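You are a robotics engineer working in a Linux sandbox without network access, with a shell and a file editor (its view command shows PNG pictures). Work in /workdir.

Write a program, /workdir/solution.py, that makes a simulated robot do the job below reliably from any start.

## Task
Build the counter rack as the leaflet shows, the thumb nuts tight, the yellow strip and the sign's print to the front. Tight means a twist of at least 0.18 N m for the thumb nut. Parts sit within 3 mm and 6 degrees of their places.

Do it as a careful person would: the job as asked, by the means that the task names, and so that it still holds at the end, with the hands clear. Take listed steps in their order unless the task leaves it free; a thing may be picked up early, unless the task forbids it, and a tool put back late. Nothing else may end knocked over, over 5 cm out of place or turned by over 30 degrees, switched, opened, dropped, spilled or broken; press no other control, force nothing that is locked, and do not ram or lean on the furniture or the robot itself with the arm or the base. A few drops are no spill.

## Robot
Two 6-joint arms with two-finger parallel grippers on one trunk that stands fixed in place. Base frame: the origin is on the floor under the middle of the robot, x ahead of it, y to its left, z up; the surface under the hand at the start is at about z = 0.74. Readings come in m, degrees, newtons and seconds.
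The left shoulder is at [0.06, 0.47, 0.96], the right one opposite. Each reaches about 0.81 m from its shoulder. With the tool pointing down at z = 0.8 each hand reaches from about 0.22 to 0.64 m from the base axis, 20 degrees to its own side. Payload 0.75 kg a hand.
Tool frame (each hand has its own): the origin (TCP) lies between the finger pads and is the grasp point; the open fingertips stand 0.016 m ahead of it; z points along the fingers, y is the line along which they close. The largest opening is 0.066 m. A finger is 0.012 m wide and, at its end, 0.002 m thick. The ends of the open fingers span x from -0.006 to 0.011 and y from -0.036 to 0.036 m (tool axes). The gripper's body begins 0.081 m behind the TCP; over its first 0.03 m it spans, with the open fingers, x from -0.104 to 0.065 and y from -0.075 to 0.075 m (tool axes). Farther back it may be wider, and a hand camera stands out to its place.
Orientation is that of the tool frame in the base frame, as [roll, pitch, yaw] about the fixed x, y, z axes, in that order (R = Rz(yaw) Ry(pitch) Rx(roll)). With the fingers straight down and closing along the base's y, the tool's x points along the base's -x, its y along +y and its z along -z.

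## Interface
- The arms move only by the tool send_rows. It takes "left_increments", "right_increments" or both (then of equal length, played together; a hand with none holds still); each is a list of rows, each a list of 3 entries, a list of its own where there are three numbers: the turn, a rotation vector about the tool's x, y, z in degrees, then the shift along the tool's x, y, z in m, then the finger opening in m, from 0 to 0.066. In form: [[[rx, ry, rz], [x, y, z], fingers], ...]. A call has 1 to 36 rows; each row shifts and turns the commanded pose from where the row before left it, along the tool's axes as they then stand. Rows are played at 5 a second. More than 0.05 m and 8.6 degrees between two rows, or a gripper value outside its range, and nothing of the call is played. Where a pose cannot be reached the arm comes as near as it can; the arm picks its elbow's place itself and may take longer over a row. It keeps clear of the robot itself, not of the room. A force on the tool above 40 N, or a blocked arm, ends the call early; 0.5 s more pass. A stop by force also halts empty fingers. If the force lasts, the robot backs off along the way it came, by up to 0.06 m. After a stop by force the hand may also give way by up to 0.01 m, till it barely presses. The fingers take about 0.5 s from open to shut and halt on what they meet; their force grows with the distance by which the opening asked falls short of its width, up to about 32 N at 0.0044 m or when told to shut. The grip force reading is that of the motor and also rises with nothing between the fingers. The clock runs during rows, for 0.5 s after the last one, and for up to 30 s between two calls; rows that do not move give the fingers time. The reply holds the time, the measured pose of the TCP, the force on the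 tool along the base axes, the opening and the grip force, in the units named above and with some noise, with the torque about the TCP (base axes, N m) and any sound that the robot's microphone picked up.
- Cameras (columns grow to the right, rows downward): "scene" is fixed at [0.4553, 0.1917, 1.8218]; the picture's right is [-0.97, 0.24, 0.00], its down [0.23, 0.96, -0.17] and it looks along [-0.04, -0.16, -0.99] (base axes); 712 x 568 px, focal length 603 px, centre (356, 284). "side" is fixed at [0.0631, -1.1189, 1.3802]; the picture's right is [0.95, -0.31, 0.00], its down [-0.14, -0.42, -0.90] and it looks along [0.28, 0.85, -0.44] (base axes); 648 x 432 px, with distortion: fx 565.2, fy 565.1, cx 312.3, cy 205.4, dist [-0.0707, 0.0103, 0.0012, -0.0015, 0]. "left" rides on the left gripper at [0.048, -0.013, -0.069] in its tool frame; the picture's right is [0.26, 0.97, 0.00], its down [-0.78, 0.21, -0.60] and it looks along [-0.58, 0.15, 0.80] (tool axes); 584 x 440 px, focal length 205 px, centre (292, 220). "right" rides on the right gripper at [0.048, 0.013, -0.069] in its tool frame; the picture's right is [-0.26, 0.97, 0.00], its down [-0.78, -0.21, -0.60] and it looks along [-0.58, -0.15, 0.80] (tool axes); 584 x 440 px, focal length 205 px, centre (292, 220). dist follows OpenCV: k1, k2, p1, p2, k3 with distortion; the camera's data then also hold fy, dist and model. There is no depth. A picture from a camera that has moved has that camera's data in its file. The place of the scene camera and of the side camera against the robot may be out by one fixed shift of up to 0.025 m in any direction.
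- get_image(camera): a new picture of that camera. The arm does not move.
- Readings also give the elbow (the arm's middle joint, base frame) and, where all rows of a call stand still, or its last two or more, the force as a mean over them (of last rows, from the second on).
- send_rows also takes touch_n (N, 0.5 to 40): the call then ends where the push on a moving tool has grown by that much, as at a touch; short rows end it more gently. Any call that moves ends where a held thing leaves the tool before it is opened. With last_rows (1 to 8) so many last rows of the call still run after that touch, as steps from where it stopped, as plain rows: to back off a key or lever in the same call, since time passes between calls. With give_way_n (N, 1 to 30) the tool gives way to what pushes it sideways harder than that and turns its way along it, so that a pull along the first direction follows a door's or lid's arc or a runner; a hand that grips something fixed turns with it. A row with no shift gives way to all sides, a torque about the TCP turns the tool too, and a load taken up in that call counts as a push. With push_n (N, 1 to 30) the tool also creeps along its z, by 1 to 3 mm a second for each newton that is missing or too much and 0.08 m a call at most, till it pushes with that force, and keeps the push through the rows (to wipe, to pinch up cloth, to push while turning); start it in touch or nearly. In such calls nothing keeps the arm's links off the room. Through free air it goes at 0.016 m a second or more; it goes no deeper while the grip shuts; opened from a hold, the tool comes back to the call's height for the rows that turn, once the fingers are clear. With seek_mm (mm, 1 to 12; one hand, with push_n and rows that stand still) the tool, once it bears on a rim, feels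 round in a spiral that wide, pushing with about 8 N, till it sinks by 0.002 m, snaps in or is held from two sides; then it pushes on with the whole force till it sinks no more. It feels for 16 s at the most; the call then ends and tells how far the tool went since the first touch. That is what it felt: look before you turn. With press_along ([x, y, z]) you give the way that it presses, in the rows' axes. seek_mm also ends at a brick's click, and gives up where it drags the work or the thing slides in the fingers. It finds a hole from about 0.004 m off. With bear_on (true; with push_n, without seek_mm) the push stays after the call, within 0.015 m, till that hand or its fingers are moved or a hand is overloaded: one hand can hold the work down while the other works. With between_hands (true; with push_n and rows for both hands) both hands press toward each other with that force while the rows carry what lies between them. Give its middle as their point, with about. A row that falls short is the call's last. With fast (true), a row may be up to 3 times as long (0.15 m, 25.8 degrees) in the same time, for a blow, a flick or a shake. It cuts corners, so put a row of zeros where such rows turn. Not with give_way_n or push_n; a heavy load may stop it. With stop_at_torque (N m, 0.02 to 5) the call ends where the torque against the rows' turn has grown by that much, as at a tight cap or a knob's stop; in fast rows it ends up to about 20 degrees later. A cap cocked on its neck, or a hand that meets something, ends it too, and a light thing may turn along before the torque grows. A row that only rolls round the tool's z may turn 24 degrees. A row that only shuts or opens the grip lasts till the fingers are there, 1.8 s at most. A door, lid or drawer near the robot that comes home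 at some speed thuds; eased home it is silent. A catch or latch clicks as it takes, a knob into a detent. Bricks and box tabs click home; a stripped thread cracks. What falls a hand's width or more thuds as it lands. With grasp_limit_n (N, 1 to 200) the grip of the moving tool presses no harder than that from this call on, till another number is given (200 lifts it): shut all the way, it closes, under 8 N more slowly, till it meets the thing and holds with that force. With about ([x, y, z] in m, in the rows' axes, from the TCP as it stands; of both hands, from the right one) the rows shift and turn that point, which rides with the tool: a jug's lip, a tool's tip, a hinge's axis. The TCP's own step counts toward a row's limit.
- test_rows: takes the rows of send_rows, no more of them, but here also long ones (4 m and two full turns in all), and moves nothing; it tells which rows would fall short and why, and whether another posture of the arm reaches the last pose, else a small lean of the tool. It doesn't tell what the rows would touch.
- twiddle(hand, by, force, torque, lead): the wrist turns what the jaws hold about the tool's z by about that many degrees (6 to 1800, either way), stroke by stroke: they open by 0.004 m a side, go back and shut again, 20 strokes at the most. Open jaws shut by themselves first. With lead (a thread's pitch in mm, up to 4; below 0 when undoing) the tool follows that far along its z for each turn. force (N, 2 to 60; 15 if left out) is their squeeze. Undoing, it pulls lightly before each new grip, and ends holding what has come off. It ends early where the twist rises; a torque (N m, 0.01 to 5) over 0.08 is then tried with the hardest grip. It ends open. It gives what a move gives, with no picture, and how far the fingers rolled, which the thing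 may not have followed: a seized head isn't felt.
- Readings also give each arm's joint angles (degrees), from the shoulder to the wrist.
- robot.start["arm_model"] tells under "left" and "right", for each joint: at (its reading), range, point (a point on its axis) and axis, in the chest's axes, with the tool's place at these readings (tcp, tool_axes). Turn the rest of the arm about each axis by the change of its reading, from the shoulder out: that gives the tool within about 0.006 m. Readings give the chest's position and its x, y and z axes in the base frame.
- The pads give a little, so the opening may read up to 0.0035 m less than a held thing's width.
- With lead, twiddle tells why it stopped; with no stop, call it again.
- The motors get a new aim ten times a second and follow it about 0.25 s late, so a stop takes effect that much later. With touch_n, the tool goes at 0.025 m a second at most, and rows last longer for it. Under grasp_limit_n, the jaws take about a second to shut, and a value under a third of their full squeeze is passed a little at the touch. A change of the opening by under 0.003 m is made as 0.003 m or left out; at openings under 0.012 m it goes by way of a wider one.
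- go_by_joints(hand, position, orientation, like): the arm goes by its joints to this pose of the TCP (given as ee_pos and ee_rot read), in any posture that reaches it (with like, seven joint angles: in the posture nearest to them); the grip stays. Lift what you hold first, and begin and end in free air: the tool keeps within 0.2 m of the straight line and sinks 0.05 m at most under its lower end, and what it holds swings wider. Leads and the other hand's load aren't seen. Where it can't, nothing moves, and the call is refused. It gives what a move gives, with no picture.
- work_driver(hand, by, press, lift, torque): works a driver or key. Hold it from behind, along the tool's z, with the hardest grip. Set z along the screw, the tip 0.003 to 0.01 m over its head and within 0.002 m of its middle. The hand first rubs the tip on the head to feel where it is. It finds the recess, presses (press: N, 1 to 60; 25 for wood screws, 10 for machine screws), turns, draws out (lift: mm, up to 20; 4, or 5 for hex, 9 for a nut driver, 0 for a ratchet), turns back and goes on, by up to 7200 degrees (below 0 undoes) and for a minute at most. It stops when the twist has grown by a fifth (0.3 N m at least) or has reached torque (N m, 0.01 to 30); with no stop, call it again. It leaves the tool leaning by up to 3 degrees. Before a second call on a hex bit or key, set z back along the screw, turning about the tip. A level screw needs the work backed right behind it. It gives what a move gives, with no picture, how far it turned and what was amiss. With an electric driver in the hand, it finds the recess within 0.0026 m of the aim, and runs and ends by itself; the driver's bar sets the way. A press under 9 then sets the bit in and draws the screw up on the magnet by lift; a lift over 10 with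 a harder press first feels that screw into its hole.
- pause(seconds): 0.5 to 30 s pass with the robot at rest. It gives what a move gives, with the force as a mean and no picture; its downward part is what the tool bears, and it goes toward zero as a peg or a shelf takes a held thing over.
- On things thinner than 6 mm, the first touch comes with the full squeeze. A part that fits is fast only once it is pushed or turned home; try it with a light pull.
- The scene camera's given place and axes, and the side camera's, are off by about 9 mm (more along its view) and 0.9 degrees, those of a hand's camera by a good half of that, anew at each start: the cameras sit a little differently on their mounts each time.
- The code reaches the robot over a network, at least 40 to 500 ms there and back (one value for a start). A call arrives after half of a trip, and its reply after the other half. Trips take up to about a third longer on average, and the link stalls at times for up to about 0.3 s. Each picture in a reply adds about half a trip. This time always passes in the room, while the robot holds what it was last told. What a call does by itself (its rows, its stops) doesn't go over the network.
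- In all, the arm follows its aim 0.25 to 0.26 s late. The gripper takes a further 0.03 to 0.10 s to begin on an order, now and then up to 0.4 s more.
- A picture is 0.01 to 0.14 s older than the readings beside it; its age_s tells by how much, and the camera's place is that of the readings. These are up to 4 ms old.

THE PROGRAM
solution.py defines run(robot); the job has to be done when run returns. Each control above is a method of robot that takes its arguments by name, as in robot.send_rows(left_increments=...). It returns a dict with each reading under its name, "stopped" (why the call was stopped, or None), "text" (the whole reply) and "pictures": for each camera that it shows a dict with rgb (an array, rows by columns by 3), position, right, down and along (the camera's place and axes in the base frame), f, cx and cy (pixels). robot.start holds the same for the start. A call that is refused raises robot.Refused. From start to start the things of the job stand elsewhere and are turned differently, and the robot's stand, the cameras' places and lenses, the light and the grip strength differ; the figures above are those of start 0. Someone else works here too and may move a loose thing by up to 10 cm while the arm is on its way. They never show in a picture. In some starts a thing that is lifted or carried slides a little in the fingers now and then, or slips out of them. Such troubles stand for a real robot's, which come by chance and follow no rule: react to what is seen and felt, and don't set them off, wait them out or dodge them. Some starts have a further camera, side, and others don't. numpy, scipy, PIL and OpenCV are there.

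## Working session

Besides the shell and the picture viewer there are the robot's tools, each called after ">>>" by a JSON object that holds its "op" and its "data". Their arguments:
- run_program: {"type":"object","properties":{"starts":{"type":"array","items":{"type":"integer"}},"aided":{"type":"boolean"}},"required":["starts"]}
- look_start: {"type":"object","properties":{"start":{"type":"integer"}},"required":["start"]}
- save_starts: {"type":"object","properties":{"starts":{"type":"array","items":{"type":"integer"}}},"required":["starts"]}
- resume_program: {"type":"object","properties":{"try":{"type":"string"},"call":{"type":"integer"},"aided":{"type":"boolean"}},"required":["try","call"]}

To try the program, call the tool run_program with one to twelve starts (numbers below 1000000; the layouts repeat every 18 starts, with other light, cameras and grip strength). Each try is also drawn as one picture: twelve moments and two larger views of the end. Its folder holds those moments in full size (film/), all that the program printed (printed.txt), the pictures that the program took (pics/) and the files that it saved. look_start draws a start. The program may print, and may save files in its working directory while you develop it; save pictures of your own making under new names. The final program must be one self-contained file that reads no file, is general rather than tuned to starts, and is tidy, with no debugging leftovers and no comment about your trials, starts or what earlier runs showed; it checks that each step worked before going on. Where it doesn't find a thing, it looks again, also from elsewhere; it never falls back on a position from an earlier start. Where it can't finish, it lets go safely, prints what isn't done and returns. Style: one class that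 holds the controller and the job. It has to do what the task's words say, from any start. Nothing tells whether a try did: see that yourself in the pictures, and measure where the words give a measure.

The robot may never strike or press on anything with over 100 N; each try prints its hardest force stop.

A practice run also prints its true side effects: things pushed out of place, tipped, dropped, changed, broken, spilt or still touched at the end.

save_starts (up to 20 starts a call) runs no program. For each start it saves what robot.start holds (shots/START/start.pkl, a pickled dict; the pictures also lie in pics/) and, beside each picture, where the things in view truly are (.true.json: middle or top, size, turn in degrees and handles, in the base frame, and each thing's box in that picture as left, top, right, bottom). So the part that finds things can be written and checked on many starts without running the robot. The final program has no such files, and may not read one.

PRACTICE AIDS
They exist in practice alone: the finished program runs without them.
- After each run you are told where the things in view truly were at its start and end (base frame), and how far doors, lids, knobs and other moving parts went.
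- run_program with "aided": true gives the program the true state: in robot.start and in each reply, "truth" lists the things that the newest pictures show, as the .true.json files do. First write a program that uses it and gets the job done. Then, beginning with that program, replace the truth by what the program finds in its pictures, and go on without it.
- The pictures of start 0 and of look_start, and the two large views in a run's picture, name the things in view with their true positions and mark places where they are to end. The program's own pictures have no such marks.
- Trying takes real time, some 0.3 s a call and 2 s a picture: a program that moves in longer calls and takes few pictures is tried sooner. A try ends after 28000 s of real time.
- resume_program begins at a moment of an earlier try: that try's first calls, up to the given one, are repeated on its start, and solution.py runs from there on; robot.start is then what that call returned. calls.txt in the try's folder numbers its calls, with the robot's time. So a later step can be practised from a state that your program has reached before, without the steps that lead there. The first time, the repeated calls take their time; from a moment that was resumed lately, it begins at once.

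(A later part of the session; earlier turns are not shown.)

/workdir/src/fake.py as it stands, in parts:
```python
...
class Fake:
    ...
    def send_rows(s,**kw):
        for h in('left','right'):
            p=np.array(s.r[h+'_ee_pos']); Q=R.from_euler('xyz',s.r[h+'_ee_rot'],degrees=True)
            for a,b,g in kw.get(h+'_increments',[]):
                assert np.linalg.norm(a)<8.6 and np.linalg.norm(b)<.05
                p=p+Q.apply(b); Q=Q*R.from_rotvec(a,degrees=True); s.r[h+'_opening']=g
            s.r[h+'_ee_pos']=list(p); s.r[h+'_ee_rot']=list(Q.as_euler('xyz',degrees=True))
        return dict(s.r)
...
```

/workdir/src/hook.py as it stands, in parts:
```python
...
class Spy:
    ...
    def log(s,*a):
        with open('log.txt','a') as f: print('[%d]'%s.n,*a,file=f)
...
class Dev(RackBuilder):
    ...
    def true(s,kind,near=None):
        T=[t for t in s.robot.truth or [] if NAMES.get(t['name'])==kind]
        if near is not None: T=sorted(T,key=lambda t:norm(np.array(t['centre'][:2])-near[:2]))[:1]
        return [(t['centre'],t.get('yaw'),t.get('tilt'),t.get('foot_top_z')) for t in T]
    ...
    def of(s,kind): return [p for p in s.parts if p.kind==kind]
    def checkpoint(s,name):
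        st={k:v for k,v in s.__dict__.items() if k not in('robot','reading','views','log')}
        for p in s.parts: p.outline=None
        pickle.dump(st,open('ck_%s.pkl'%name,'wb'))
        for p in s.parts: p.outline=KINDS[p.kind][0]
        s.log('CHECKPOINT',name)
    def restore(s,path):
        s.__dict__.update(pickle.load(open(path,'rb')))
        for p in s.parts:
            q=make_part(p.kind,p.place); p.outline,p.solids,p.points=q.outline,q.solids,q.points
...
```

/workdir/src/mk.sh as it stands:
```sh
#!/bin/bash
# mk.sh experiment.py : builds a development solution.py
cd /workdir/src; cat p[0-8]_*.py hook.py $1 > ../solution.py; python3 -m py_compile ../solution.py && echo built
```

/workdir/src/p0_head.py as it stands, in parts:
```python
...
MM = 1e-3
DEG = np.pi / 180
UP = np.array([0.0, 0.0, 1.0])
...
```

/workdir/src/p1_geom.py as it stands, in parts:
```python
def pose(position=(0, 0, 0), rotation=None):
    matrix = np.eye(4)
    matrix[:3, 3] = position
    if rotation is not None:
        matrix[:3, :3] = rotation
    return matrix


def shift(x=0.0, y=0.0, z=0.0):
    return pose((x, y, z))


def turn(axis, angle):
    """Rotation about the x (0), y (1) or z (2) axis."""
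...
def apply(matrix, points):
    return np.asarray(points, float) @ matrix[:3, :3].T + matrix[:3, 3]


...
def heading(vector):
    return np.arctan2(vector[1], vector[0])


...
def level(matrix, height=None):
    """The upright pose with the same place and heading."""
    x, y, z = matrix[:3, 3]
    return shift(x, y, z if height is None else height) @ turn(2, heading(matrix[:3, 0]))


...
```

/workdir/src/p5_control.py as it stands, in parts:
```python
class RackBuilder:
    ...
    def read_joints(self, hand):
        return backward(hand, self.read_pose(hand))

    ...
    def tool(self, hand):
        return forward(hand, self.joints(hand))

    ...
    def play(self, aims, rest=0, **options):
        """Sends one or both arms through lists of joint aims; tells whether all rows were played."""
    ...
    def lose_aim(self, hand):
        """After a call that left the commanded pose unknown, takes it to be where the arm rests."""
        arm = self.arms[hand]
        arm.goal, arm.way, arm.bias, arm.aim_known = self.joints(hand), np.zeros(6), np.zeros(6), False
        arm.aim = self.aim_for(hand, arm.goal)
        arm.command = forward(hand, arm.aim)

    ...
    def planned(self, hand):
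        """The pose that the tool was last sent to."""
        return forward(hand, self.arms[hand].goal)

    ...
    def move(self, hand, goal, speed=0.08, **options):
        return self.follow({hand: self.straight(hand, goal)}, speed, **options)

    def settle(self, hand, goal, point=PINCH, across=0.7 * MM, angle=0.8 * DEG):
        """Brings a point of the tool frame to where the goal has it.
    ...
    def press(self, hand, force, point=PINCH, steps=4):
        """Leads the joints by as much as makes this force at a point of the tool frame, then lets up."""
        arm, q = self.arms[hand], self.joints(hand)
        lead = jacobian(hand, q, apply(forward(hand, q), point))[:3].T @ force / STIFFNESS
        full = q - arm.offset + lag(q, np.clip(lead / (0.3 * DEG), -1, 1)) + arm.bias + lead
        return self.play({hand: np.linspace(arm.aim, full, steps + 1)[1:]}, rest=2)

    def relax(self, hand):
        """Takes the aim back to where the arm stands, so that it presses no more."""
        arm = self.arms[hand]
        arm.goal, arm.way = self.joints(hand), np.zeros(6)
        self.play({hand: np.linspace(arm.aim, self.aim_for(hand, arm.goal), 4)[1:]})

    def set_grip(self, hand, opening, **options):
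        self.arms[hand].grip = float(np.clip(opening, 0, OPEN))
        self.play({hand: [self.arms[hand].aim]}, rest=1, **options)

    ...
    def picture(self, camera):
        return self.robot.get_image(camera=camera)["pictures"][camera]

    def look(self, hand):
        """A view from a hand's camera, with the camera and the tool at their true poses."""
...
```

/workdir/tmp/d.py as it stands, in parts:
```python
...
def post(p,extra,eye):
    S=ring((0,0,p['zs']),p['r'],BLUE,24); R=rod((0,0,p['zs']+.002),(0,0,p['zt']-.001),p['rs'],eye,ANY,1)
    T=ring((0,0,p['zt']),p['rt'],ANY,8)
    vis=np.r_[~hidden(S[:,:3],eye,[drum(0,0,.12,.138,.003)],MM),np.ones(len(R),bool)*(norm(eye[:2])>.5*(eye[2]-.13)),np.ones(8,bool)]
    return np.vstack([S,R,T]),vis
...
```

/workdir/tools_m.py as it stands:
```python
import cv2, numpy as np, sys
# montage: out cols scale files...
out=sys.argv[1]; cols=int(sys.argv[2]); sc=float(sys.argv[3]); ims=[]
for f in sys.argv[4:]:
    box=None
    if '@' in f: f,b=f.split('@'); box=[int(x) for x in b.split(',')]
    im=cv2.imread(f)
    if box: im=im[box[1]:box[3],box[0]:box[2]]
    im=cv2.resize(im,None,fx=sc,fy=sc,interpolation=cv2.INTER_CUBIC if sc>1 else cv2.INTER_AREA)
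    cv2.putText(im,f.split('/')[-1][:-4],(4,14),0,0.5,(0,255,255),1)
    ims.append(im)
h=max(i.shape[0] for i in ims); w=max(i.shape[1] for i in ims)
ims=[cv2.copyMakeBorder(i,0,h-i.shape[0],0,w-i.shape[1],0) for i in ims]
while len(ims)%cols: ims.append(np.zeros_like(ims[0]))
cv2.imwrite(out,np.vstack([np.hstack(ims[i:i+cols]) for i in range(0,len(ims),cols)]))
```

View /workdir/tmp/a.png

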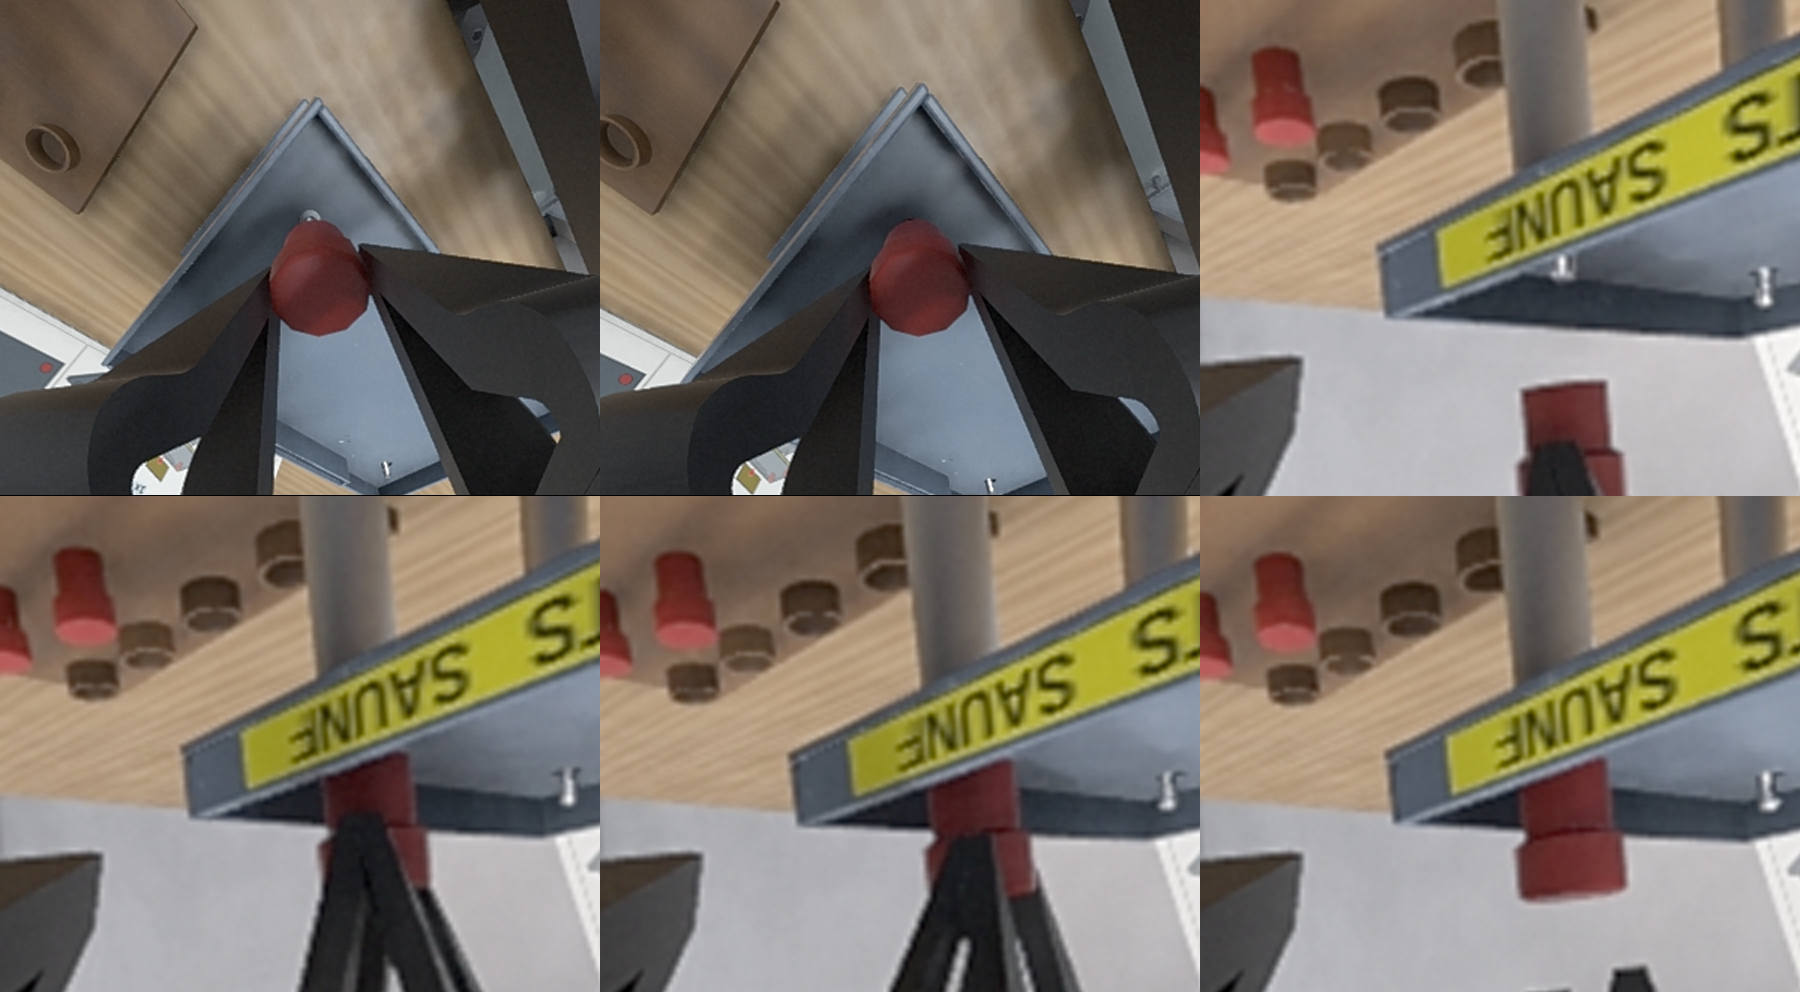

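```bash
cd /workdir/src; cat > x7.py <<'E'
def roll(s,h,legs,**kw):
    a=s.arms[h]; rows=[]
    for ang,step,grip in legs:
        n=max(1,int(np.ceil(abs(ang)/step))); rows+=[[[0,0,round(ang/n,2)],[0,0,0],grip]]*n
        d=n*round(ang/n,2)*DEG; a.command=a.command@turn(2,d); a.aim[5]+=d; a.goal=a.goal+np.eye(6)[5]*d; a.grip=grip
    r=s.reading=s.robot.send_rows(**{h+'_increments':rows},**kw)
    if r['stopped']: s.lose_aim(h)
    return r
def experiment(s):
    s.restore('/workdir/runs/017_start4/ck_on.pkl'); pan=s.of('pan')[0]
    h='right'; a=s.arms[h]; nut=a.held; post=min(s.of('post'),key=lambda p:p.place[0,3]+p.place[1,3])
    def N(note): s.picture('left'); r=s.reading; s.log(note,'q6',round(s.read_joints(h)[5]/DEG,1),'lag',round((a.aim[5]-s.read_joints(h)[5])/DEG,2),'z',s.tool(h)[2,3].round(4),'F',r[h+'_wrist_force'],'Tz',r[h+'_wrist_torque'][2],'op',r[h+'_opening'],r[h+'_gripper_force'],s.true('nut',post.place[:3,3]),s.true('post',post.place[:3,3])[0][:3])
    s.relax(h); nut.place=level(s.tool(h)@a.hold); a.held=None; s.set_grip(h,.04)
    c=apply(nut.place,(0,0,.030)); tool=pose(c)@turn(2,heading(s.tool(h)[:3,0]))@turn(0,np.pi)
    s.move(h,tool); s.settle(h,tool,np.zeros(3),across=.5*MM); N('centred'); s.look(h)
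    roll(s,h,[(-150-a.goal[5]/DEG,24,.04)]); N('back'); s.look(h)
    for k in range(14):
        roll(s,h,[(0,1,0),(0,1,0)],grasp_limit_n=12); N('shut')
        r=roll(s,h,[(300,20,0)],stop_at_torque=.1); N('turned')
        if r['stopped']: break
        roll(s,h,[(0,1,.04),(-300,24,.04)])
    s.checkpoint('snug')
    roll(s,h,[(0,1,0),(0,1,0)],grasp_limit_n=200); N('hard')
    for k in range(8): roll(s,h,[(2,1,0),(0,1,0),(0,1,0)]); N('inch')
E
./mk.sh x7.py
```

```text
built
```

>>> {"op": "resume_program", "data": {"try": "017_start4", "call": 225, "aided": true}}

```text
start 4: the program ran to its end; ended at 572 s after 97 calls; force stops 0; side effects: cr nut1 is still touched; picture: runs/018_start4/film.png
truly, at the start (base frame, m): rack base middle [0.355, 0.11, 0.759], turned -88.0 degrees; top pan middle [0.331, 0.383, 0.751], turned -93.0 degrees; rack post middle [0.433, -0.121, 0.819], turned -90.0 degrees; rack post middle [0.433, -0.177, 0.819], turned -90.0 degrees; rack post middle [0.433, -0.233, 0.819], turned -90.0 degrees; rack post middle [0.433, -0.289, 0.819], turned -90.0 degrees; wire guard middle [0.488, 0.434, 0.779], turned -100.0 degrees; price sign middle [0.54, 0.425, 0.787], turned -100.0 degrees; thumb nut middle [0.357, -0.111, 0.765], turned 81.0 degrees; thumb nut middle [0.365, -0.184, 0.765], turned 111.0 degrees; thumb nut middle [0.348, -0.233, 0.765], turned 90.0 degrees; thumb nut middle [0.348, -0.289, 0.765], turned 90.0 degrees; post board middle [0.388, -0.205, 0.752], turned -90.0 degrees; sign board middle [0.513, 0.43, 0.757], turned -100.0 degrees; counter rack leaflet middle [0.698, 0.08, 0.873], turned -90.0 degrees
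truly, at the end (base frame, m): rack base middle [0.353, 0.111, 0.759], turned -88.0 degrees; top pan middle [0.352, 0.109, 0.893], turned -88.0 degrees; rack post middle [0.399, 0.207, 0.825], turned 28.0 degrees; rack post middle [0.302, 0.204, 0.825], turned 87.0 degrees; rack post middle [0.405, 0.017, 0.825], turned -97.0 degrees; rack post middle [0.309, 0.014, 0.827], turned -159.0 degrees; wire guard middle [0.284, 0.108, 0.785], turned -88.0 degrees; price sign middle [0.541, 0.424, 0.787], turned -101.0 degrees; thumb nut middle [0.309, 0.015, 0.904], turned -109.0 degrees; thumb nut middle [0.365, -0.184, 0.765], turned 111.0 degrees; thumb nut middle [0.348, -0.233, 0.765], turned 90.0 degrees; thumb nut middle [0.347, -0.289, 0.765], turned 90.0 degrees; post board middle [0.388, -0.205, 0.752], turned -90.0 degrees; counter rack leaflet middle [0.698, 0.08, 0.873], turned -90.0 degrees
real 277 cpu 1 calls 97
```

```bash
cd /workdir/runs/018_start4; cut -c1-230 log.txt | head -60
```

```text
[4] settle right True 1 [-0.9  0.2  1.5] -> [ 0.5  0.3 -1.2] [ 0.2 -0.  -0.2]
[5] centred q6 4.7 lag 0.15 z 0.9155 F [2.6, 4.0, 5.0] Tz 0.04 op 0.0403 0.1 [([0.308, 0.015, 0.905], 137.0, 0, [0.89, 0.921])] ([0.308, 0.015, 0.825], -61.0, 0)
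[8] back q6 -146.0 lag -0.75 z 0.9119 F [2.2, 2.9, 3.4] Tz -0.01 op 0.0403 0.0 [([0.308, 0.015, 0.905], 137.0, 0, [0.89, 0.921])] ([0.308, 0.015, 0.825], -61.0, 0)
[11] shut q6 -146.7 lag -0.07 z 0.909 F [-1.0, -2.9, 1.6] Tz 0.0 op 0.0246 10.8 [([0.309, 0.014, 0.905], 137.0, 1, [0.89, 0.921])] ([0.309, 0.014, 0.825], -61.0, 1)
[13] turned q6 152.4 lag 0.79 z 0.9087 F [-3.1, -6.1, -0.5] Tz 0.0 op 0.0246 10.3 [([0.308, 0.014, 0.905], -162.0, 0, [0.89, 0.921])] ([0.308, 0.014, 0.825], 102.0, 0)
[16] shut q6 -146.9 lag 0.07 z 0.9096 F [-4.5, -7.4, 0.1] Tz 0.0 op 0.0248 11.1 [([0.308, 0.015, 0.905], -163.0, 1, [0.89, 0.921])] ([0.308, 0.014, 0.825], 101.0, 0)
[18] turned q6 152.5 lag 0.7 z 0.9091 F [-0.7, -3.4, 0.3] Tz 0.04 op 0.0248 10.1 [([0.308, 0.015, 0.905], -102.0, 0, [0.889, 0.92])] ([0.308, 0.015, 0.825], -48.0, 0)
[21] shut q6 -146.7 lag -0.22 z 0.9098 F [2.0, 3.7, 4.0] Tz -0.02 op 0.0248 10.1 [([0.308, 0.015, 0.905], -102.0, 0, [0.889, 0.92])] ([0.308, 0.015, 0.825], -48.0, 0)
[23] turned q6 152.4 lag 0.68 z 0.9095 F [-1.2, -4.7, 0.7] Tz 0.0 op 0.0248 10.1 [([0.309, 0.015, 0.904], -41.0, 0, [0.889, 0.92])] ([0.308, 0.014, 0.825], -171.0, 0)
[26] shut q6 -146.7 lag -0.18 z 0.9092 F [-4.6, -9.1, 0.4] Tz 0.02 op 0.0248 10.8 [([0.309, 0.014, 0.904], -41.0, 0, [0.889, 0.92])] ([0.308, 0.014, 0.825], -171.0, 0)
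[28] turned q6 152.5 lag 0.61 z 0.9087 F [-3.3, -6.9, 0.5] Tz 0.03 op 0.0248 10.2 [([0.309, 0.015, 0.904], 19.0, 0, [0.888, 0.92])] ([0.308, 0.015, 0.825], 38.0, 0)
[31] shut q6 -146.9 lag -0.03 z 0.9079 F [4.6, 10.5, 5.9] Tz -0.03 op 0.0246 10.6 [([0.309, 0.015, 0.904], 19.0, 0, [0.888, 0.919])] ([0.309, 0.014, 0.825], 38.0, 0)
[33] turned q6 152.3 lag 0.75 z 0.9076 F [-0.3, -0.3, 1.1] Tz 0.02 op 0.0246 10.6 [([0.308, 0.016, 0.904], 80.0, 1, [0.888, 0.919])] ([0.308, 0.015, 0.825], 157.0, 1)
[36] shut q6 -146.9 lag -0.13 z 0.9078 F [0.5, 1.0, 2.1] Tz 0.02 op 0.0246 10.0 [([0.309, 0.015, 0.904], 80.0, 0, [0.888, 0.919])] ([0.309, 0.014, 0.825], 157.0, 0)
[38] turned q6 152.4 lag 0.63 z 0.9075 F [1.0, 1.9, 1.0] Tz 0.04 op 0.0246 10.6 [([0.308, 0.016, 0.903], 141.0, 1, [0.888, 0.919])] ([0.308, 0.015, 0.825], -39.0, 1)
[41] shut q6 -147.0 lag 0.01 z 0.9063 F [-3.5, -4.9, -0.6] Tz 0.0 op 0.0244 10.8 [([0.309, 0.014, 0.903], 140.0, 0, [0.888, 0.919])] ([0.309, 0.014, 0.825], -39.0, 0)
[43] turned q6 152.2 lag 0.81 z 0.9059 F [0.6, -1.6, 0.1] Tz 0.04 op 0.0244 9.9 [([0.308, 0.016, 0.903], -159.0, 1, [0.887, 0.919])] ([0.308, 0.015, 0.825], 118.0, 1)
[46] shut q6 -147.1 lag 0.05 z 0.9068 F [-1.1, -2.6, 0.1] Tz 0.0 op 0.0244 11.1 [([0.309, 0.014, 0.903], -159.0, 0, [0.888, 0.919])] ([0.309, 0.014, 0.825], 118.0, 0)
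[48] turned q6 152.5 lag 0.48 z 0.906 F [2.5, 3.6, 0.8] Tz 0.03 op 0.0244 10.5 [([0.308, 0.016, 0.903], -98.0, 1, [0.887, 0.919])] ([0.308, 0.015, 0.825], -37.0, 1)
[51] shut q6 -147.0 lag -0.15 z 0.9057 F [-2.8, -5.4, -0.3] Tz 0.01 op 0.0244 10.3 [([0.309, 0.015, 0.903], -99.0, 0, [0.887, 0.918])] ([0.309, 0.014, 0.825], -37.0, 0)
[53] turned q6 152.2 lag 0.74 z 0.9056 F [-2.8, -3.4, -0.9] Tz 0.06 op 0.0244 10.1 [([0.308, 0.016, 0.903], -38.0, 1, [0.887, 0.919])] ([0.308, 0.015, 0.825], 47.0, 1)
[56] shut q6 -147.2 lag 0.0 z 0.9053 F [-2.8, -4.8, 0.0] Tz 0.03 op 0.0244 10.6 [([0.31, 0.014, 0.903], -38.0, 0, [0.887, 0.918])] ([0.309, 0.014, 0.825], 46.0, 0)
[58] turned q6 152.2 lag 0.64 z 0.9053 F [-2.7, -6.0, -0.1] Tz 0.0 op 0.0242 10.4 [([0.307, 0.016, 0.903], 23.0, 1, [0.887, 0.919])] ([0.308, 0.015, 0.825], 113.0, 1)
[61] shut q6 -147.0 lag -0.16 z 0.9051 F [-4.1, -8.0, -0.3] Tz -0.02 op 0.0242 10.6 [([0.309, 0.015, 0.903], 23.0, 0, [0.887, 0.918])] ([0.309, 0.014, 0.825], 112.0, 0)
[63] turned q6 152.2 lag 0.61 z 0.9052 F [2.7, 6.2, -0.7] Tz 0.02 op 0.0242 10.1 [([0.308, 0.016, 0.903], 84.0, 1, [0.887, 0.919])] ([0.308, 0.015, 0.825], -158.0, 1)
[66] shut q6 -147.1 lag -0.15 z 0.9059 F [1.7, 5.3, 2.0] Tz -0.01 op 0.0244 10.7 [([0.309, 0.015, 0.903], 84.0, 0, [0.887, 0.918])] ([0.309, 0.014, 0.825], -158.0, 0)
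[68] turned q6 151.9 lag 0.87 z 0.9053 F [5.7, 12.0, 4.8] Tz 0.01 op 0.0244 10.6 [([0.308, 0.015, 0.902], 145.0, 0, [0.887, 0.918])] ([0.308, 0.014, 0.825], 48.0, 0)
[71] shut q6 -147.1 lag -0.14 z 0.9051 F [-1.4, -3.3, -0.2] Tz 0.04 op 0.0244 10.7 [([0.309, 0.014, 0.902], 144.0, 0, [0.887, 0.918])] ([0.308, 0.014, 0.825], 48.0, 0)
[73] turned q6 152.1 lag 0.67 z 0.905 F [-7.8, -16.2, 0.0] Tz 0.05 op 0.0242 10.8 [([0.307, 0.015, 0.902], -154.0, 1, [0.887, 0.918])] ([0.308, 0.014, 0.825], 124.0, 1)
[76] shut q6 -147.2 lag -0.12 z 0.9052 F [2.3, 4.7, 2.1] Tz -0.01 op 0.0244 10.2 [([0.308, 0.015, 0.902], -154.0, 0, [0.887, 0.918])] ([0.308, 0.014, 0.825], 124.0, 0)
[78] turned q6 152.0 lag 0.68 z 0.9054 F [2.3, 5.2, 0.6] Tz 0.01 op 0.0244 10.1 [([0.308, 0.015, 0.902], -94.0, 1, [0.886, 0.918])] ([0.309, 0.015, 0.825], -144.0, 1)
[79] CHECKPOINT snug
[81] hard q6 -147.3 lag -0.01 z 0.9043 F [-4.7, -8.4, 0.1] Tz 0.0 op 0.0237 27.1 [([0.309, 0.014, 0.902], -94.0, 0, [0.887, 0.918])] ([0.309, 0.014, 0.825], -144.0, 0)
[83] inch q6 -145.7 lag 0.38 z 0.9042 F [0.8, 2.1, 0.7] Tz 0.02 op 0.0237 26.9 [([0.309, 0.015, 0.902], -95.0, 0, [0.886, 0.918])] ([0.309, 0.014, 0.825], -146.0, 0)
[85] inch q6 -143.4 lag 0.06 z 0.9042 F [0.3, -0.2, 0.4] Tz 0.04 op 0.0237 27.0 [([0.309, 0.014, 0.902], -98.0, 0, [0.886, 0.918])] ([0.309, 0.014, 0.825], -148.0, 0)
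[87] inch q6 -141.5 lag 0.19 z 0.9043 F [-4.6, -9.9, -0.1] Tz 0.03 op 0.0237 27.0 [([0.309, 0.014, 0.902], -99.0, 0, [0.887, 0.918])] ([0.309, 0.014, 0.825], -150.0, 0)
[89] inch q6 -139.6 lag 0.25 z 0.9043 F [-3.4, -10.1, -0.2] Tz 0.03 op 0.0237 26.8 [([0.309, 0.014, 0.902], -101.0, 0, [0.887, 0.918])] ([0.309, 0.014, 0.825], -152.0, 0)
[91] inch q6 -137.8 lag 0.44 z 0.9043 F [-0.3, -0.6, 0.3] Tz 0.01 op 0.0237 26.6 [([0.309, 0.015, 0.902], -103.0, 0, [0.887, 0.918])] ([0.309, 0.014, 0.825], -153.0, 0)
[93] inch q6 -135.4 lag 0.09 z 0.906 F [-9.8, -18.7, -5.8] Tz 0.06 op 0.0237 27.0 [([0.309, 0.015, 0.904], -105.0, 0, [0.888, 0.92])] ([0.309, 0.014, 0.827], -156.0, 0)
[95] inch q6 -133.5 lag 0.19 z 0.9061 F [-7.1, -11.8, -3.1] Tz 0.11 op 0.0237 27.1 [([0.309, 0.015, 0.904], -107.0, 0, [0.888, 0.92])] ([0.309, 0.015, 0.827], -158.0, 0)
[97] inch q6 -131.8 lag 0.49 z 0.9059 F [1.0, 1.3, -1.4] Tz 0.06 op 0.0237 26.8 [([0.309, 0.015, 0.904], -109.0, 1, [0.888, 0.92])] ([0.309, 0.014, 0.827], -159.0, 1)
```

```bash
cd /workdir/src; python3 - <<'E'
s=open('x7.py').read()
a=s.index("def experiment")
s=s[:a]+'''def experiment(s):
    s.restore('/workdir/runs/018_start4/ck_snug.pkl'); pan=s.of('pan')[0]
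    h='right'; a=s.arms[h]; post=min(s.of('post'),key=lambda p:p.place[0,3]+p.place[1,3])
    def N(note): s.picture('left'); r=s.reading; s.log(note,'q6',round(s.read_joints(h)[5]/DEG,1),'lag',round((a.aim[5]-s.read_joints(h)[5])/DEG,2),'z',s.tool(h)[2,3].round(4),'Fz',r[h+'_wrist_force'][2],'Tz',r[h+'_wrist_torque'][2],'op',r[h+'_opening'],[(t[1],t[3][0]) for t in s.true('nut',post.place[:3,3])],s.true('post',post.place[:3,3])[0][1:3])
    s.move(h,shift(z=.004)@s.planned(h)); s.move(h,shift(z=-.002)@s.planned(h)); N('start')
    for k in range(9):
        roll(s,h,[(0,1,0),(0,1,0)],grasp_limit_n=200); free=a.aim.copy()
        s.press(h,-(4 if k<2 else 7)*UP,np.zeros(3),2); N('pressed')
        r=roll(s,h,[(300,12,0)],stop_at_torque=.1); N('turned')
        if r['stopped']: break
        free[5]=a.aim[5]; s.play({h:[free]})
        roll(s,h,[(0,1,.04),(-300,24,.04)])
    s.checkpoint('snug')
    for k in range(8): roll(s,h,[(3,1,0),(0,1,0),(0,1,0)]); N('inch')
'''
open('x7.py','w').write(s)
E
./mk.sh x7.py
```

```text
built
```

>>> {"op": "resume_program", "data": {"try": "018_start4", "call": 304, "aided": true}}

```text
start 4: the program ran to its end; ended at 624 s after 45 calls; force stops 0; side effects: cr nut1 is still touched; picture: runs/019_start4/film.png
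truly, at the start (base frame, m): rack base middle [0.355, 0.11, 0.759], turned -88.0 degrees; top pan middle [0.331, 0.383, 0.751], turned -93.0 degrees; rack post middle [0.433, -0.121, 0.819], turned -90.0 degrees; rack post middle [0.433, -0.177, 0.819], turned -90.0 degrees; rack post middle [0.433, -0.233, 0.819], turned -90.0 degrees; rack post middle [0.433, -0.289, 0.819], turned -90.0 degrees; wire guard middle [0.488, 0.434, 0.779], turned -100.0 degrees; price sign middle [0.54, 0.425, 0.787], turned -100.0 degrees; thumb nut middle [0.357, -0.111, 0.765], turned 81.0 degrees; thumb nut middle [0.365, -0.184, 0.765], turned 111.0 degrees; thumb nut middle [0.348, -0.233, 0.765], turned 90.0 degrees; thumb nut middle [0.348, -0.289, 0.765], turned 90.0 degrees; post board middle [0.388, -0.205, 0.752], turned -90.0 degrees; sign board middle [0.513, 0.43, 0.757], turned -100.0 degrees; counter rack leaflet middle [0.698, 0.08, 0.873], turned -90.0 degrees
truly, at the end (base frame, m): rack base middle [0.353, 0.111, 0.759], turned -88.0 degrees; top pan middle [0.358, 0.108, 0.893], turned -92.0 degrees; rack post middle [0.402, 0.205, 0.825], turned 29.0 degrees; rack post middle [0.306, 0.204, 0.825], turned 85.0 degrees; rack post middle [0.405, 0.015, 0.825], turned -98.0 degrees; rack post middle [0.308, 0.014, 0.825], turned -155.0 degrees; wire guard middle [0.284, 0.108, 0.785], turned -88.0 degrees; price sign middle [0.541, 0.424, 0.787], turned -101.0 degrees; thumb nut middle [0.308, 0.014, 0.9], turned 22.0 degrees; thumb nut middle [0.365, -0.184, 0.765], turned 111.0 degrees; thumb nut middle [0.348, -0.233, 0.765], turned 90.0 degrees; thumb nut middle [0.347, -0.289, 0.765], turned 90.0 degrees; post board middle [0.388, -0.205, 0.752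], turned -90.0 degrees; counter rack leaflet middle [0.698, 0.08, 0.873], turned -90.0 degrees
real 122 cpu 1 calls 45
```

```bash
cd /workdir/runs/019_start4; cut -c1-200 log.txt | head -60
```

```text
[3] start q6 -147.3 lag -0.01 z 0.912 Fz 2.5 Tz -0.05 op 0.0403 [(-94.0, 0.886)] (-144.0, 0)
[6] pressed q6 -147.4 lag 0.11 z 0.9117 Fz 10.5 Tz -0.01 op 0.0265 [(-94.0, 0.886)] (-144.0, 0)
[8] turned q6 151.9 lag 0.82 z 0.9109 Fz 10.7 Tz 0.06 op 0.0265 [(-33.0, 0.886)] (-147.0, 0)
[13] pressed q6 -147.2 lag 0.11 z 0.9117 Fz 20.2 Tz -0.01 op 0.0262 [(-33.0, 0.886)] (-147.0, 0)
[15] turned q6 152.2 lag 0.75 z 0.9107 Fz 13.6 Tz 0.06 op 0.0265 [(28.0, 0.885)] (-149.0, 0)
[20] pressed q6 -146.9 lag 0.02 z 0.9102 Fz 26.4 Tz -0.02 op 0.0265 [(27.0, 0.885)] (-150.0, 1)
[22] turned q6 152.3 lag 0.78 z 0.9085 Fz 16.8 Tz 0.06 op 0.0265 [(88.0, 0.884)] (-152.0, 1)
[27] pressed q6 -147.0 lag 0.08 z 0.9122 Fz 25.8 Tz -0.02 op 0.0265 [(88.0, 0.884)] (-151.0, 0)
[28] STOP send_rows stopped in row 5 (right hand): the torque grew by the amount asked; the commanded pose is now the measured one
[29] turned q6 -102.2 lag 0.0 z 0.9123 Fz 0.7 Tz -0.2 op 0.0265 [(43.0, 0.884)] (-150.0, 0)
[29] CHECKPOINT snug
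[31] inch q6 -100.6 lag 1.33 z 0.9123 Fz 1.6 Tz 0.09 op 0.0265 [(41.0, 0.884)] (-151.0, 0)
[33] inch q6 -97.8 lag 1.53 z 0.9126 Fz -0.4 Tz 0.18 op 0.0265 [(39.0, 0.884)] (-152.0, 0)
[35] inch q6 -94.9 lag 1.71 z 0.9127 Fz -0.6 Tz 0.23 op 0.0265 [(36.0, 0.884)] (-154.0, 0)
[37] inch q6 -92.1 lag 1.92 z 0.913 Fz -0.2 Tz 0.23 op 0.0265 [(33.0, 0.885)] (-154.0, 0)
[39] inch q6 -89.2 lag 1.94 z 0.9129 Fz -0.1 Tz 0.21 op 0.0265 [(30.0, 0.884)] (-154.0, 0)
[41] inch q6 -86.2 lag 1.94 z 0.9125 Fz 0.4 Tz 0.34 op 0.0265 [(27.0, 0.884)] (-155.0, 0)
[43] inch q6 -83.6 lag 2.37 z 0.9124 Fz 0.8 Tz 0.39 op 0.0265 [(25.0, 0.884)] (-155.0, 0)
[45] inch q6 -80.7 lag 2.48 z 0.9126 Fz -0.4 Tz 0.44 op 0.0265 [(22.0, 0.884)] (-155.0, 0)
```

```bash
cd /workdir/src; python3 - <<'E'
s=open('x7.py').read()
a=s.index("    s.move(h,shift(z=.004)")
s=s[:a].replace("018_start4","019_start4")+'''    s.lose_aim(h); s.picture('scene')
    P=lambda:s.log('   pan',s.true('pan'),[t[:3] for t in s.true('post')])
    roll(s,h,[(0,1,.04),(0,1,.04),(0,1,.04)]); s.picture('scene'); P(); N('released')
    roll(s,h,[(0,1,0),(0,1,0)]); s.picture('scene'); P()
    for k in range(14):
        r=roll(s,h,[(6,3,0),(0,1,0),(0,1,0)]); N('inch'); 
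    s.picture('scene'); P()
    roll(s,h,[(0,1,.04),(0,1,.04),(0,1,.04)]); s.picture('scene'); P()
'''
open('x8.py','w').write(s)
E
./mk.sh x8.py
```

```text
built
```

>>> {"op": "resume_program", "data": {"try": "019_start4", "call": 348, "aided": true}}

```text
start 4: the program ran to its end; ended at 648 s after 37 calls; force stops 0; side effects: none; picture: runs/020_start4/film.png
truly, at the start (base frame, m): rack base middle [0.355, 0.11, 0.759], turned -88.0 degrees; top pan middle [0.331, 0.383, 0.751], turned -93.0 degrees; rack post middle [0.433, -0.121, 0.819], turned -90.0 degrees; rack post middle [0.433, -0.177, 0.819], turned -90.0 degrees; rack post middle [0.433, -0.233, 0.819], turned -90.0 degrees; rack post middle [0.433, -0.289, 0.819], turned -90.0 degrees; wire guard middle [0.488, 0.434, 0.779], turned -100.0 degrees; price sign middle [0.54, 0.425, 0.787], turned -100.0 degrees; thumb nut middle [0.357, -0.111, 0.765], turned 81.0 degrees; thumb nut middle [0.365, -0.184, 0.765], turned 111.0 degrees; thumb nut middle [0.348, -0.233, 0.765], turned 90.0 degrees; thumb nut middle [0.348, -0.289, 0.765], turned 90.0 degrees; post board middle [0.388, -0.205, 0.752], turned -90.0 degrees; sign board middle [0.513, 0.43, 0.757], turned -100.0 degrees; counter rack leaflet middle [0.698, 0.08, 0.873], turned -90.0 degrees
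truly, at the end (base frame, m): rack base middle [0.355, 0.116, 0.759], turned -89.0 degrees; top pan middle [0.356, 0.115, 0.892], turned -89.0 degrees; rack post middle [0.401, 0.212, 0.825], turned 29.0 degrees; rack post middle [0.305, 0.21, 0.825], turned 82.0 degrees; rack post middle [0.404, 0.021, 0.825], turned -98.0 degrees; rack post middle [0.309, 0.02, 0.825], turned -152.0 degrees; wire guard middle [0.285, 0.115, 0.785], turned -89.0 degrees; price sign middle [0.541, 0.424, 0.787], turned -101.0 degrees; thumb nut middle [0.309, 0.02, 0.899], turned 11.0 degrees; thumb nut middle [0.365, -0.184, 0.765], turned 111.0 degrees; thumb nut middle [0.348, -0.233, 0.765], turned 90.0 degrees; thumb nut middle [0.347, -0.289, 0.765], turned 90.0 degrees; post board middle [0.388, -0.205, 0.752], turned -90.0 degrees; counter rack leaflet middle [0.698, 0.08, 0.873], turned -90.0 degrees
real 63 cpu 1 calls 37
```

```bash
cd /workdir/runs/020_start4; cut -c1-250 log.txt | head -60
```

```text
[3]    pan [([0.354, 0.11, 0.892], -89.0, 0, [0.881, 0.903])] [([0.398, 0.207, 0.825], 29.0, 0), ([0.302, 0.204, 0.825], 86.0, 0), ([0.405, 0.018, 0.825], -98.0, 0), ([0.308, 0.015, 0.825], -152.0, 0)]
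[4] released q6 -79.0 lag -1.65 z 0.9117 Fz -0.9 Tz 0.03 op 0.0405 [(24.0, 0.884)] (-152.0, 0)
[6]    pan [([0.354, 0.11, 0.892], -89.0, 0, [0.881, 0.903])] [([0.398, 0.207, 0.825], 29.0, 0), ([0.302, 0.204, 0.825], 86.0, 0), ([0.405, 0.018, 0.825], -98.0, 0), ([0.308, 0.015, 0.825], -152.0, 0)]
[8] inch q6 -74.6 lag -0.06 z 0.9117 Fz 0.3 Tz 0.4 op 0.0262 [(21.0, 0.884)] (-155.0, 0)
[10] inch q6 -68.8 lag 0.11 z 0.9117 Fz 1.0 Tz 0.46 op 0.0265 [(17.0, 0.884)] (-155.0, 0)
[12] inch q6 -63.3 lag 0.65 z 0.9117 Fz 0.2 Tz 0.53 op 0.0265 [(13.0, 0.884)] (-155.0, 0)
[14] inch q6 -57.5 lag 0.79 z 0.9117 Fz 2.6 Tz 0.56 op 0.0262 [(12.0, 0.884)] (-155.0, 0)
[16] inch q6 -50.9 lag 0.18 z 0.9118 Fz 4.8 Tz 0.45 op 0.0262 [(11.0, 0.884)] (-155.0, 0)
[18] inch q6 -45.5 lag 0.82 z 0.9116 Fz 7.0 Tz 0.51 op 0.0262 [(11.0, 0.884)] (-155.0, 0)
[20] inch q6 -38.9 lag 0.17 z 0.912 Fz 5.0 Tz 0.44 op 0.0255 [(10.0, 0.884)] (-155.0, 0)
[22] inch q6 -32.9 lag 0.21 z 0.9121 Fz 10.0 Tz 0.46 op 0.0248 [(10.0, 0.884)] (-154.0, 0)
[24] inch q6 -27.3 lag 0.6 z 0.9122 Fz 4.9 Tz 0.55 op 0.0242 [(10.0, 0.884)] (-154.0, 0)
[26] inch q6 -21.0 lag 0.33 z 0.9124 Fz 3.6 Tz 0.57 op 0.0232 [(9.0, 0.885)] (-155.0, 0)
[28] inch q6 -14.4 lag -0.29 z 0.9129 Fz 7.2 Tz 0.36 op 0.0221 [(9.0, 0.885)] (-155.0, 0)
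[30] inch q6 -8.5 lag -0.16 z 0.9131 Fz 3.1 Tz 0.42 op 0.0212 [(9.0, 0.885)] (-155.0, 0)
[32] inch q6 -2.2 lag -0.5 z 0.9135 Fz 7.1 Tz 0.26 op 0.0191 [(11.0, 0.885)] (-153.0, 1)
[34] inch q6 4.0 lag -0.66 z 0.9135 Fz 6.3 Tz 0.29 op 0.0175 [(11.0, 0.885)] (-153.0, 1)
[35]    pan [([0.358, 0.116, 0.893], -90.0, 1, [0.881, 0.905])] [([0.402, 0.213, 0.825], 29.0, 1), ([0.306, 0.21, 0.825], 82.0, 1), ([0.405, 0.021, 0.825], -98.0, 0), ([0.31, 0.021, 0.827], -153.0, 1)]
[37]    pan [([0.356, 0.115, 0.892], -89.0, 0, [0.881, 0.903])] [([0.401, 0.212, 0.825], 29.0, 0), ([0.305, 0.21, 0.825], 82.0, 0), ([0.404, 0.021, 0.825], -98.0, 1), ([0.309, 0.02, 0.825], -152.0, 0)]
```

>>> {"op": "look_start", "data": {"start": 2}}

```text
t: 0.0
left_ee_pos: [0.3154, 0.1618, 1.0828]
left_ee_rot: [179.5, -0.4, 179.9]
left_wrist_force: [-0.5, 1.0, -0.2]
left_wrist_torque: [-0.01, 0.0, -0.05]
left_opening: 0.066
left_gripper_force: 0.1
left_joint angles: [50.4, 8.8, 0.0, 74.4, 0.0, 97.5, 50.2]
left_elbow: [0.1268, 0.3889, 1.247]
right_ee_pos: [0.3214, -0.7229, 1.0354]
right_ee_rot: [178.5, -1.6, 179.9]
right_wrist_force: [0.0, -0.3, -0.2]
right_wrist_torque: [-0.03, -0.02, 0.01]
right_opening: 0.066
right_gripper_force: 0.1
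right_joint angles: [-44.0, 2.4, 0.0, 91.8, -0.1, 88.0, -43.9]
right_elbow: [0.112, -0.5199, 1.2571]
chest position: [-0.0, 0.0001, 0.9598]
chest axes: [[1.0, 0.0, 0.0], [0.0, 1.0, 0.0], [0.0, 0.0, 1.0]]
pictures: runs/021_start2/pics/000_scene.png, runs/021_start2/pics/000_right.png, runs/021_start2/pics/000_left.png, runs/021_start2/pics/000_side.png
```

View /workdir/runs/021_start2/pics/000_scene.png

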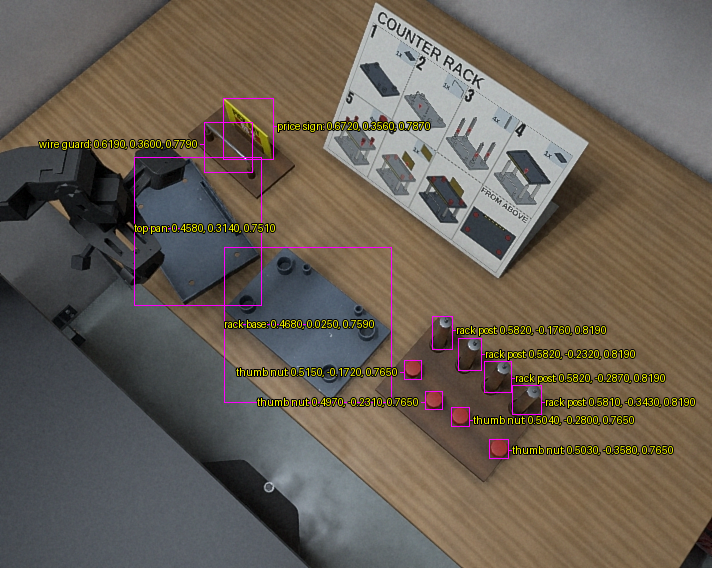

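```bash
cd /workdir; python3 - <<'E'
import json,glob
for n in list(range(18))+[18,20,22,36,1000]:
    T={}
    for f in glob.glob(f'shots/{n}/pics/*.true.json'):
        for t in json.load(open(f))['things']: T[(t['name'],tuple(t['centre']))]=t
    g=lambda k:' '.join('%.2f,%.2f,%d'%(t['centre'][0],t['centre'][1],t['yaw'])+('/%d'%t['tilt'] if t.get('tilt') else '') for (nm,_),t in T.items() if nm==k)
    nuts=' '.join('%d'%t.get('tilt',0) for (nm,_),t in T.items() if nm=='thumb nut')
    print(n,'B',g('rack base'),'P',g('top pan'),'PB',g('post board'),'S',g('price sign'),'L',g('counter rack leaflet'),'N',nuts)
E
python3 tools_m.py tmp/a.png 4 0.6 $(for n in 0 1 3 5 8 10 11 13 15 17 1001 5004; do echo shots/$n/pics/000_scene.png; done)
```

```text
0 B 0.44,0.03,-90 P 0.34,0.33,97 PB 0.44,-0.26,-90 S 0.55,0.31,-97 L  N 106 0 0 180
1 B 0.49,0.03,-90 P 0.41,0.32,-104 PB 0.49,-0.26,-90 S 0.61,0.31,-90 L  N 0 0 0 0
2 B 0.47,0.03,90 P 0.46,0.31,-104 PB  S 0.67,0.36,-94 L  N 0 0 0 0
3 B 0.49,0.03,-90 P 0.40,0.32,94 PB 0.48,-0.25,-92 S 0.62,0.35,-97 L  N 0 0 0 0
4 B 0.35,0.11,-88 P 0.33,0.38,-93 PB 0.39,-0.20,-90 S 0.54,0.42,-100 L 0.70,0.08,-90 N 0 0 0 0
5 B 0.42,0.04,-113 P 0.40,0.33,-85 PB  S 0.61,0.31,-93 L  N 0 0 0 0
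6 B 0.40,0.09,-91 P 0.36,0.41,-79 PB 0.43,-0.21,-87 S 0.57,0.41,-87 L 0.75,0.08,-90 N 0 0 0 0
7 B 0.49,0.08,-90 P 0.39,0.35,-89 PB 0.48,-0.20,-87 S 0.64,0.42,-75 L  N 0 0 0 0
8 B 0.48,0.03,100 P 0.46,0.33,77 PB 0.54,-0.26,-90 S 0.66,0.31,-90 L  N 0 0 0 0
9 B 0.44,0.13,-90 P 0.37,0.43,-90 PB 0.43,-0.15,-94 S 0.57,0.46,-77 L 0.75,0.13,-90 N 0 0 0 0
10 B 0.54,0.08,-90 P 0.45,0.43,-85 PB  S 0.66,0.38,-91 L  N 0 0 0 0
11 B 0.43,0.04,-81 P 0.43,0.38,-90 PB 0.49,-0.26,-90 S 0.62,0.36,-86 L 0.80,0.03,-90 N 180 0 0 0
12 B 0.49,0.03,-90 P 0.42,0.39,-86 PB 0.49,-0.26,-90 S 0.61,0.31,-90 L  N 0 0 0 0
13 B 0.54,0.08,-90 P 0.47,0.36,-90 PB  S 0.67,0.37,-91 L  N 0 0 0 0
14 B 0.49,0.13,-90 P 0.42,0.47,-87 PB  S 0.61,0.40,-93 L  N 0 0 0 0
15 B 0.46,0.05,-90 P 0.40,0.39,-98 PB 0.49,-0.26,-90 S 0.60,0.31,-91 L  N 0 0 0 0
16 B 0.49,0.03,-90 P 0.40,0.39,-91 PB 0.49,-0.26,-90 S 0.61,0.31,-90 L  N 0 0 0 0
17 B 0.49,0.03,-90 P 0.42,0.34,-88 PB 0.48,-0.26,-91 S 0.63,0.36,-111 L  N 0 0 0 0
18 B 0.44,0.03,-90 P 0.34,0.33,97 PB 0.44,-0.26,-90 S 0.55,0.31,-97 L  N 106 0 0 180
20 B 0.47,0.03,90 P 0.46,0.31,-104 PB  S 0.67,0.36,-94 L  N 0 0 0 0
22 B 0.35,0.11,-88 P 0.33,0.38,-93 PB 0.39,-0.20,-90 S 0.54,0.42,-100 L 0.70,0.08,-90 N 0 0 0 0
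36 B 0.44,0.03,-90 P 0.34,0.33,97 PB 0.44,-0.26,-90 S 0.55,0.31,-97 L 0.75,0.03,-90 N 106 0 0 180
1000 B 0.54,0.08,-90 P 0.45,0.43,-85 PB  S 0.66,0.38,-91 L  N 0 0 0 0
```

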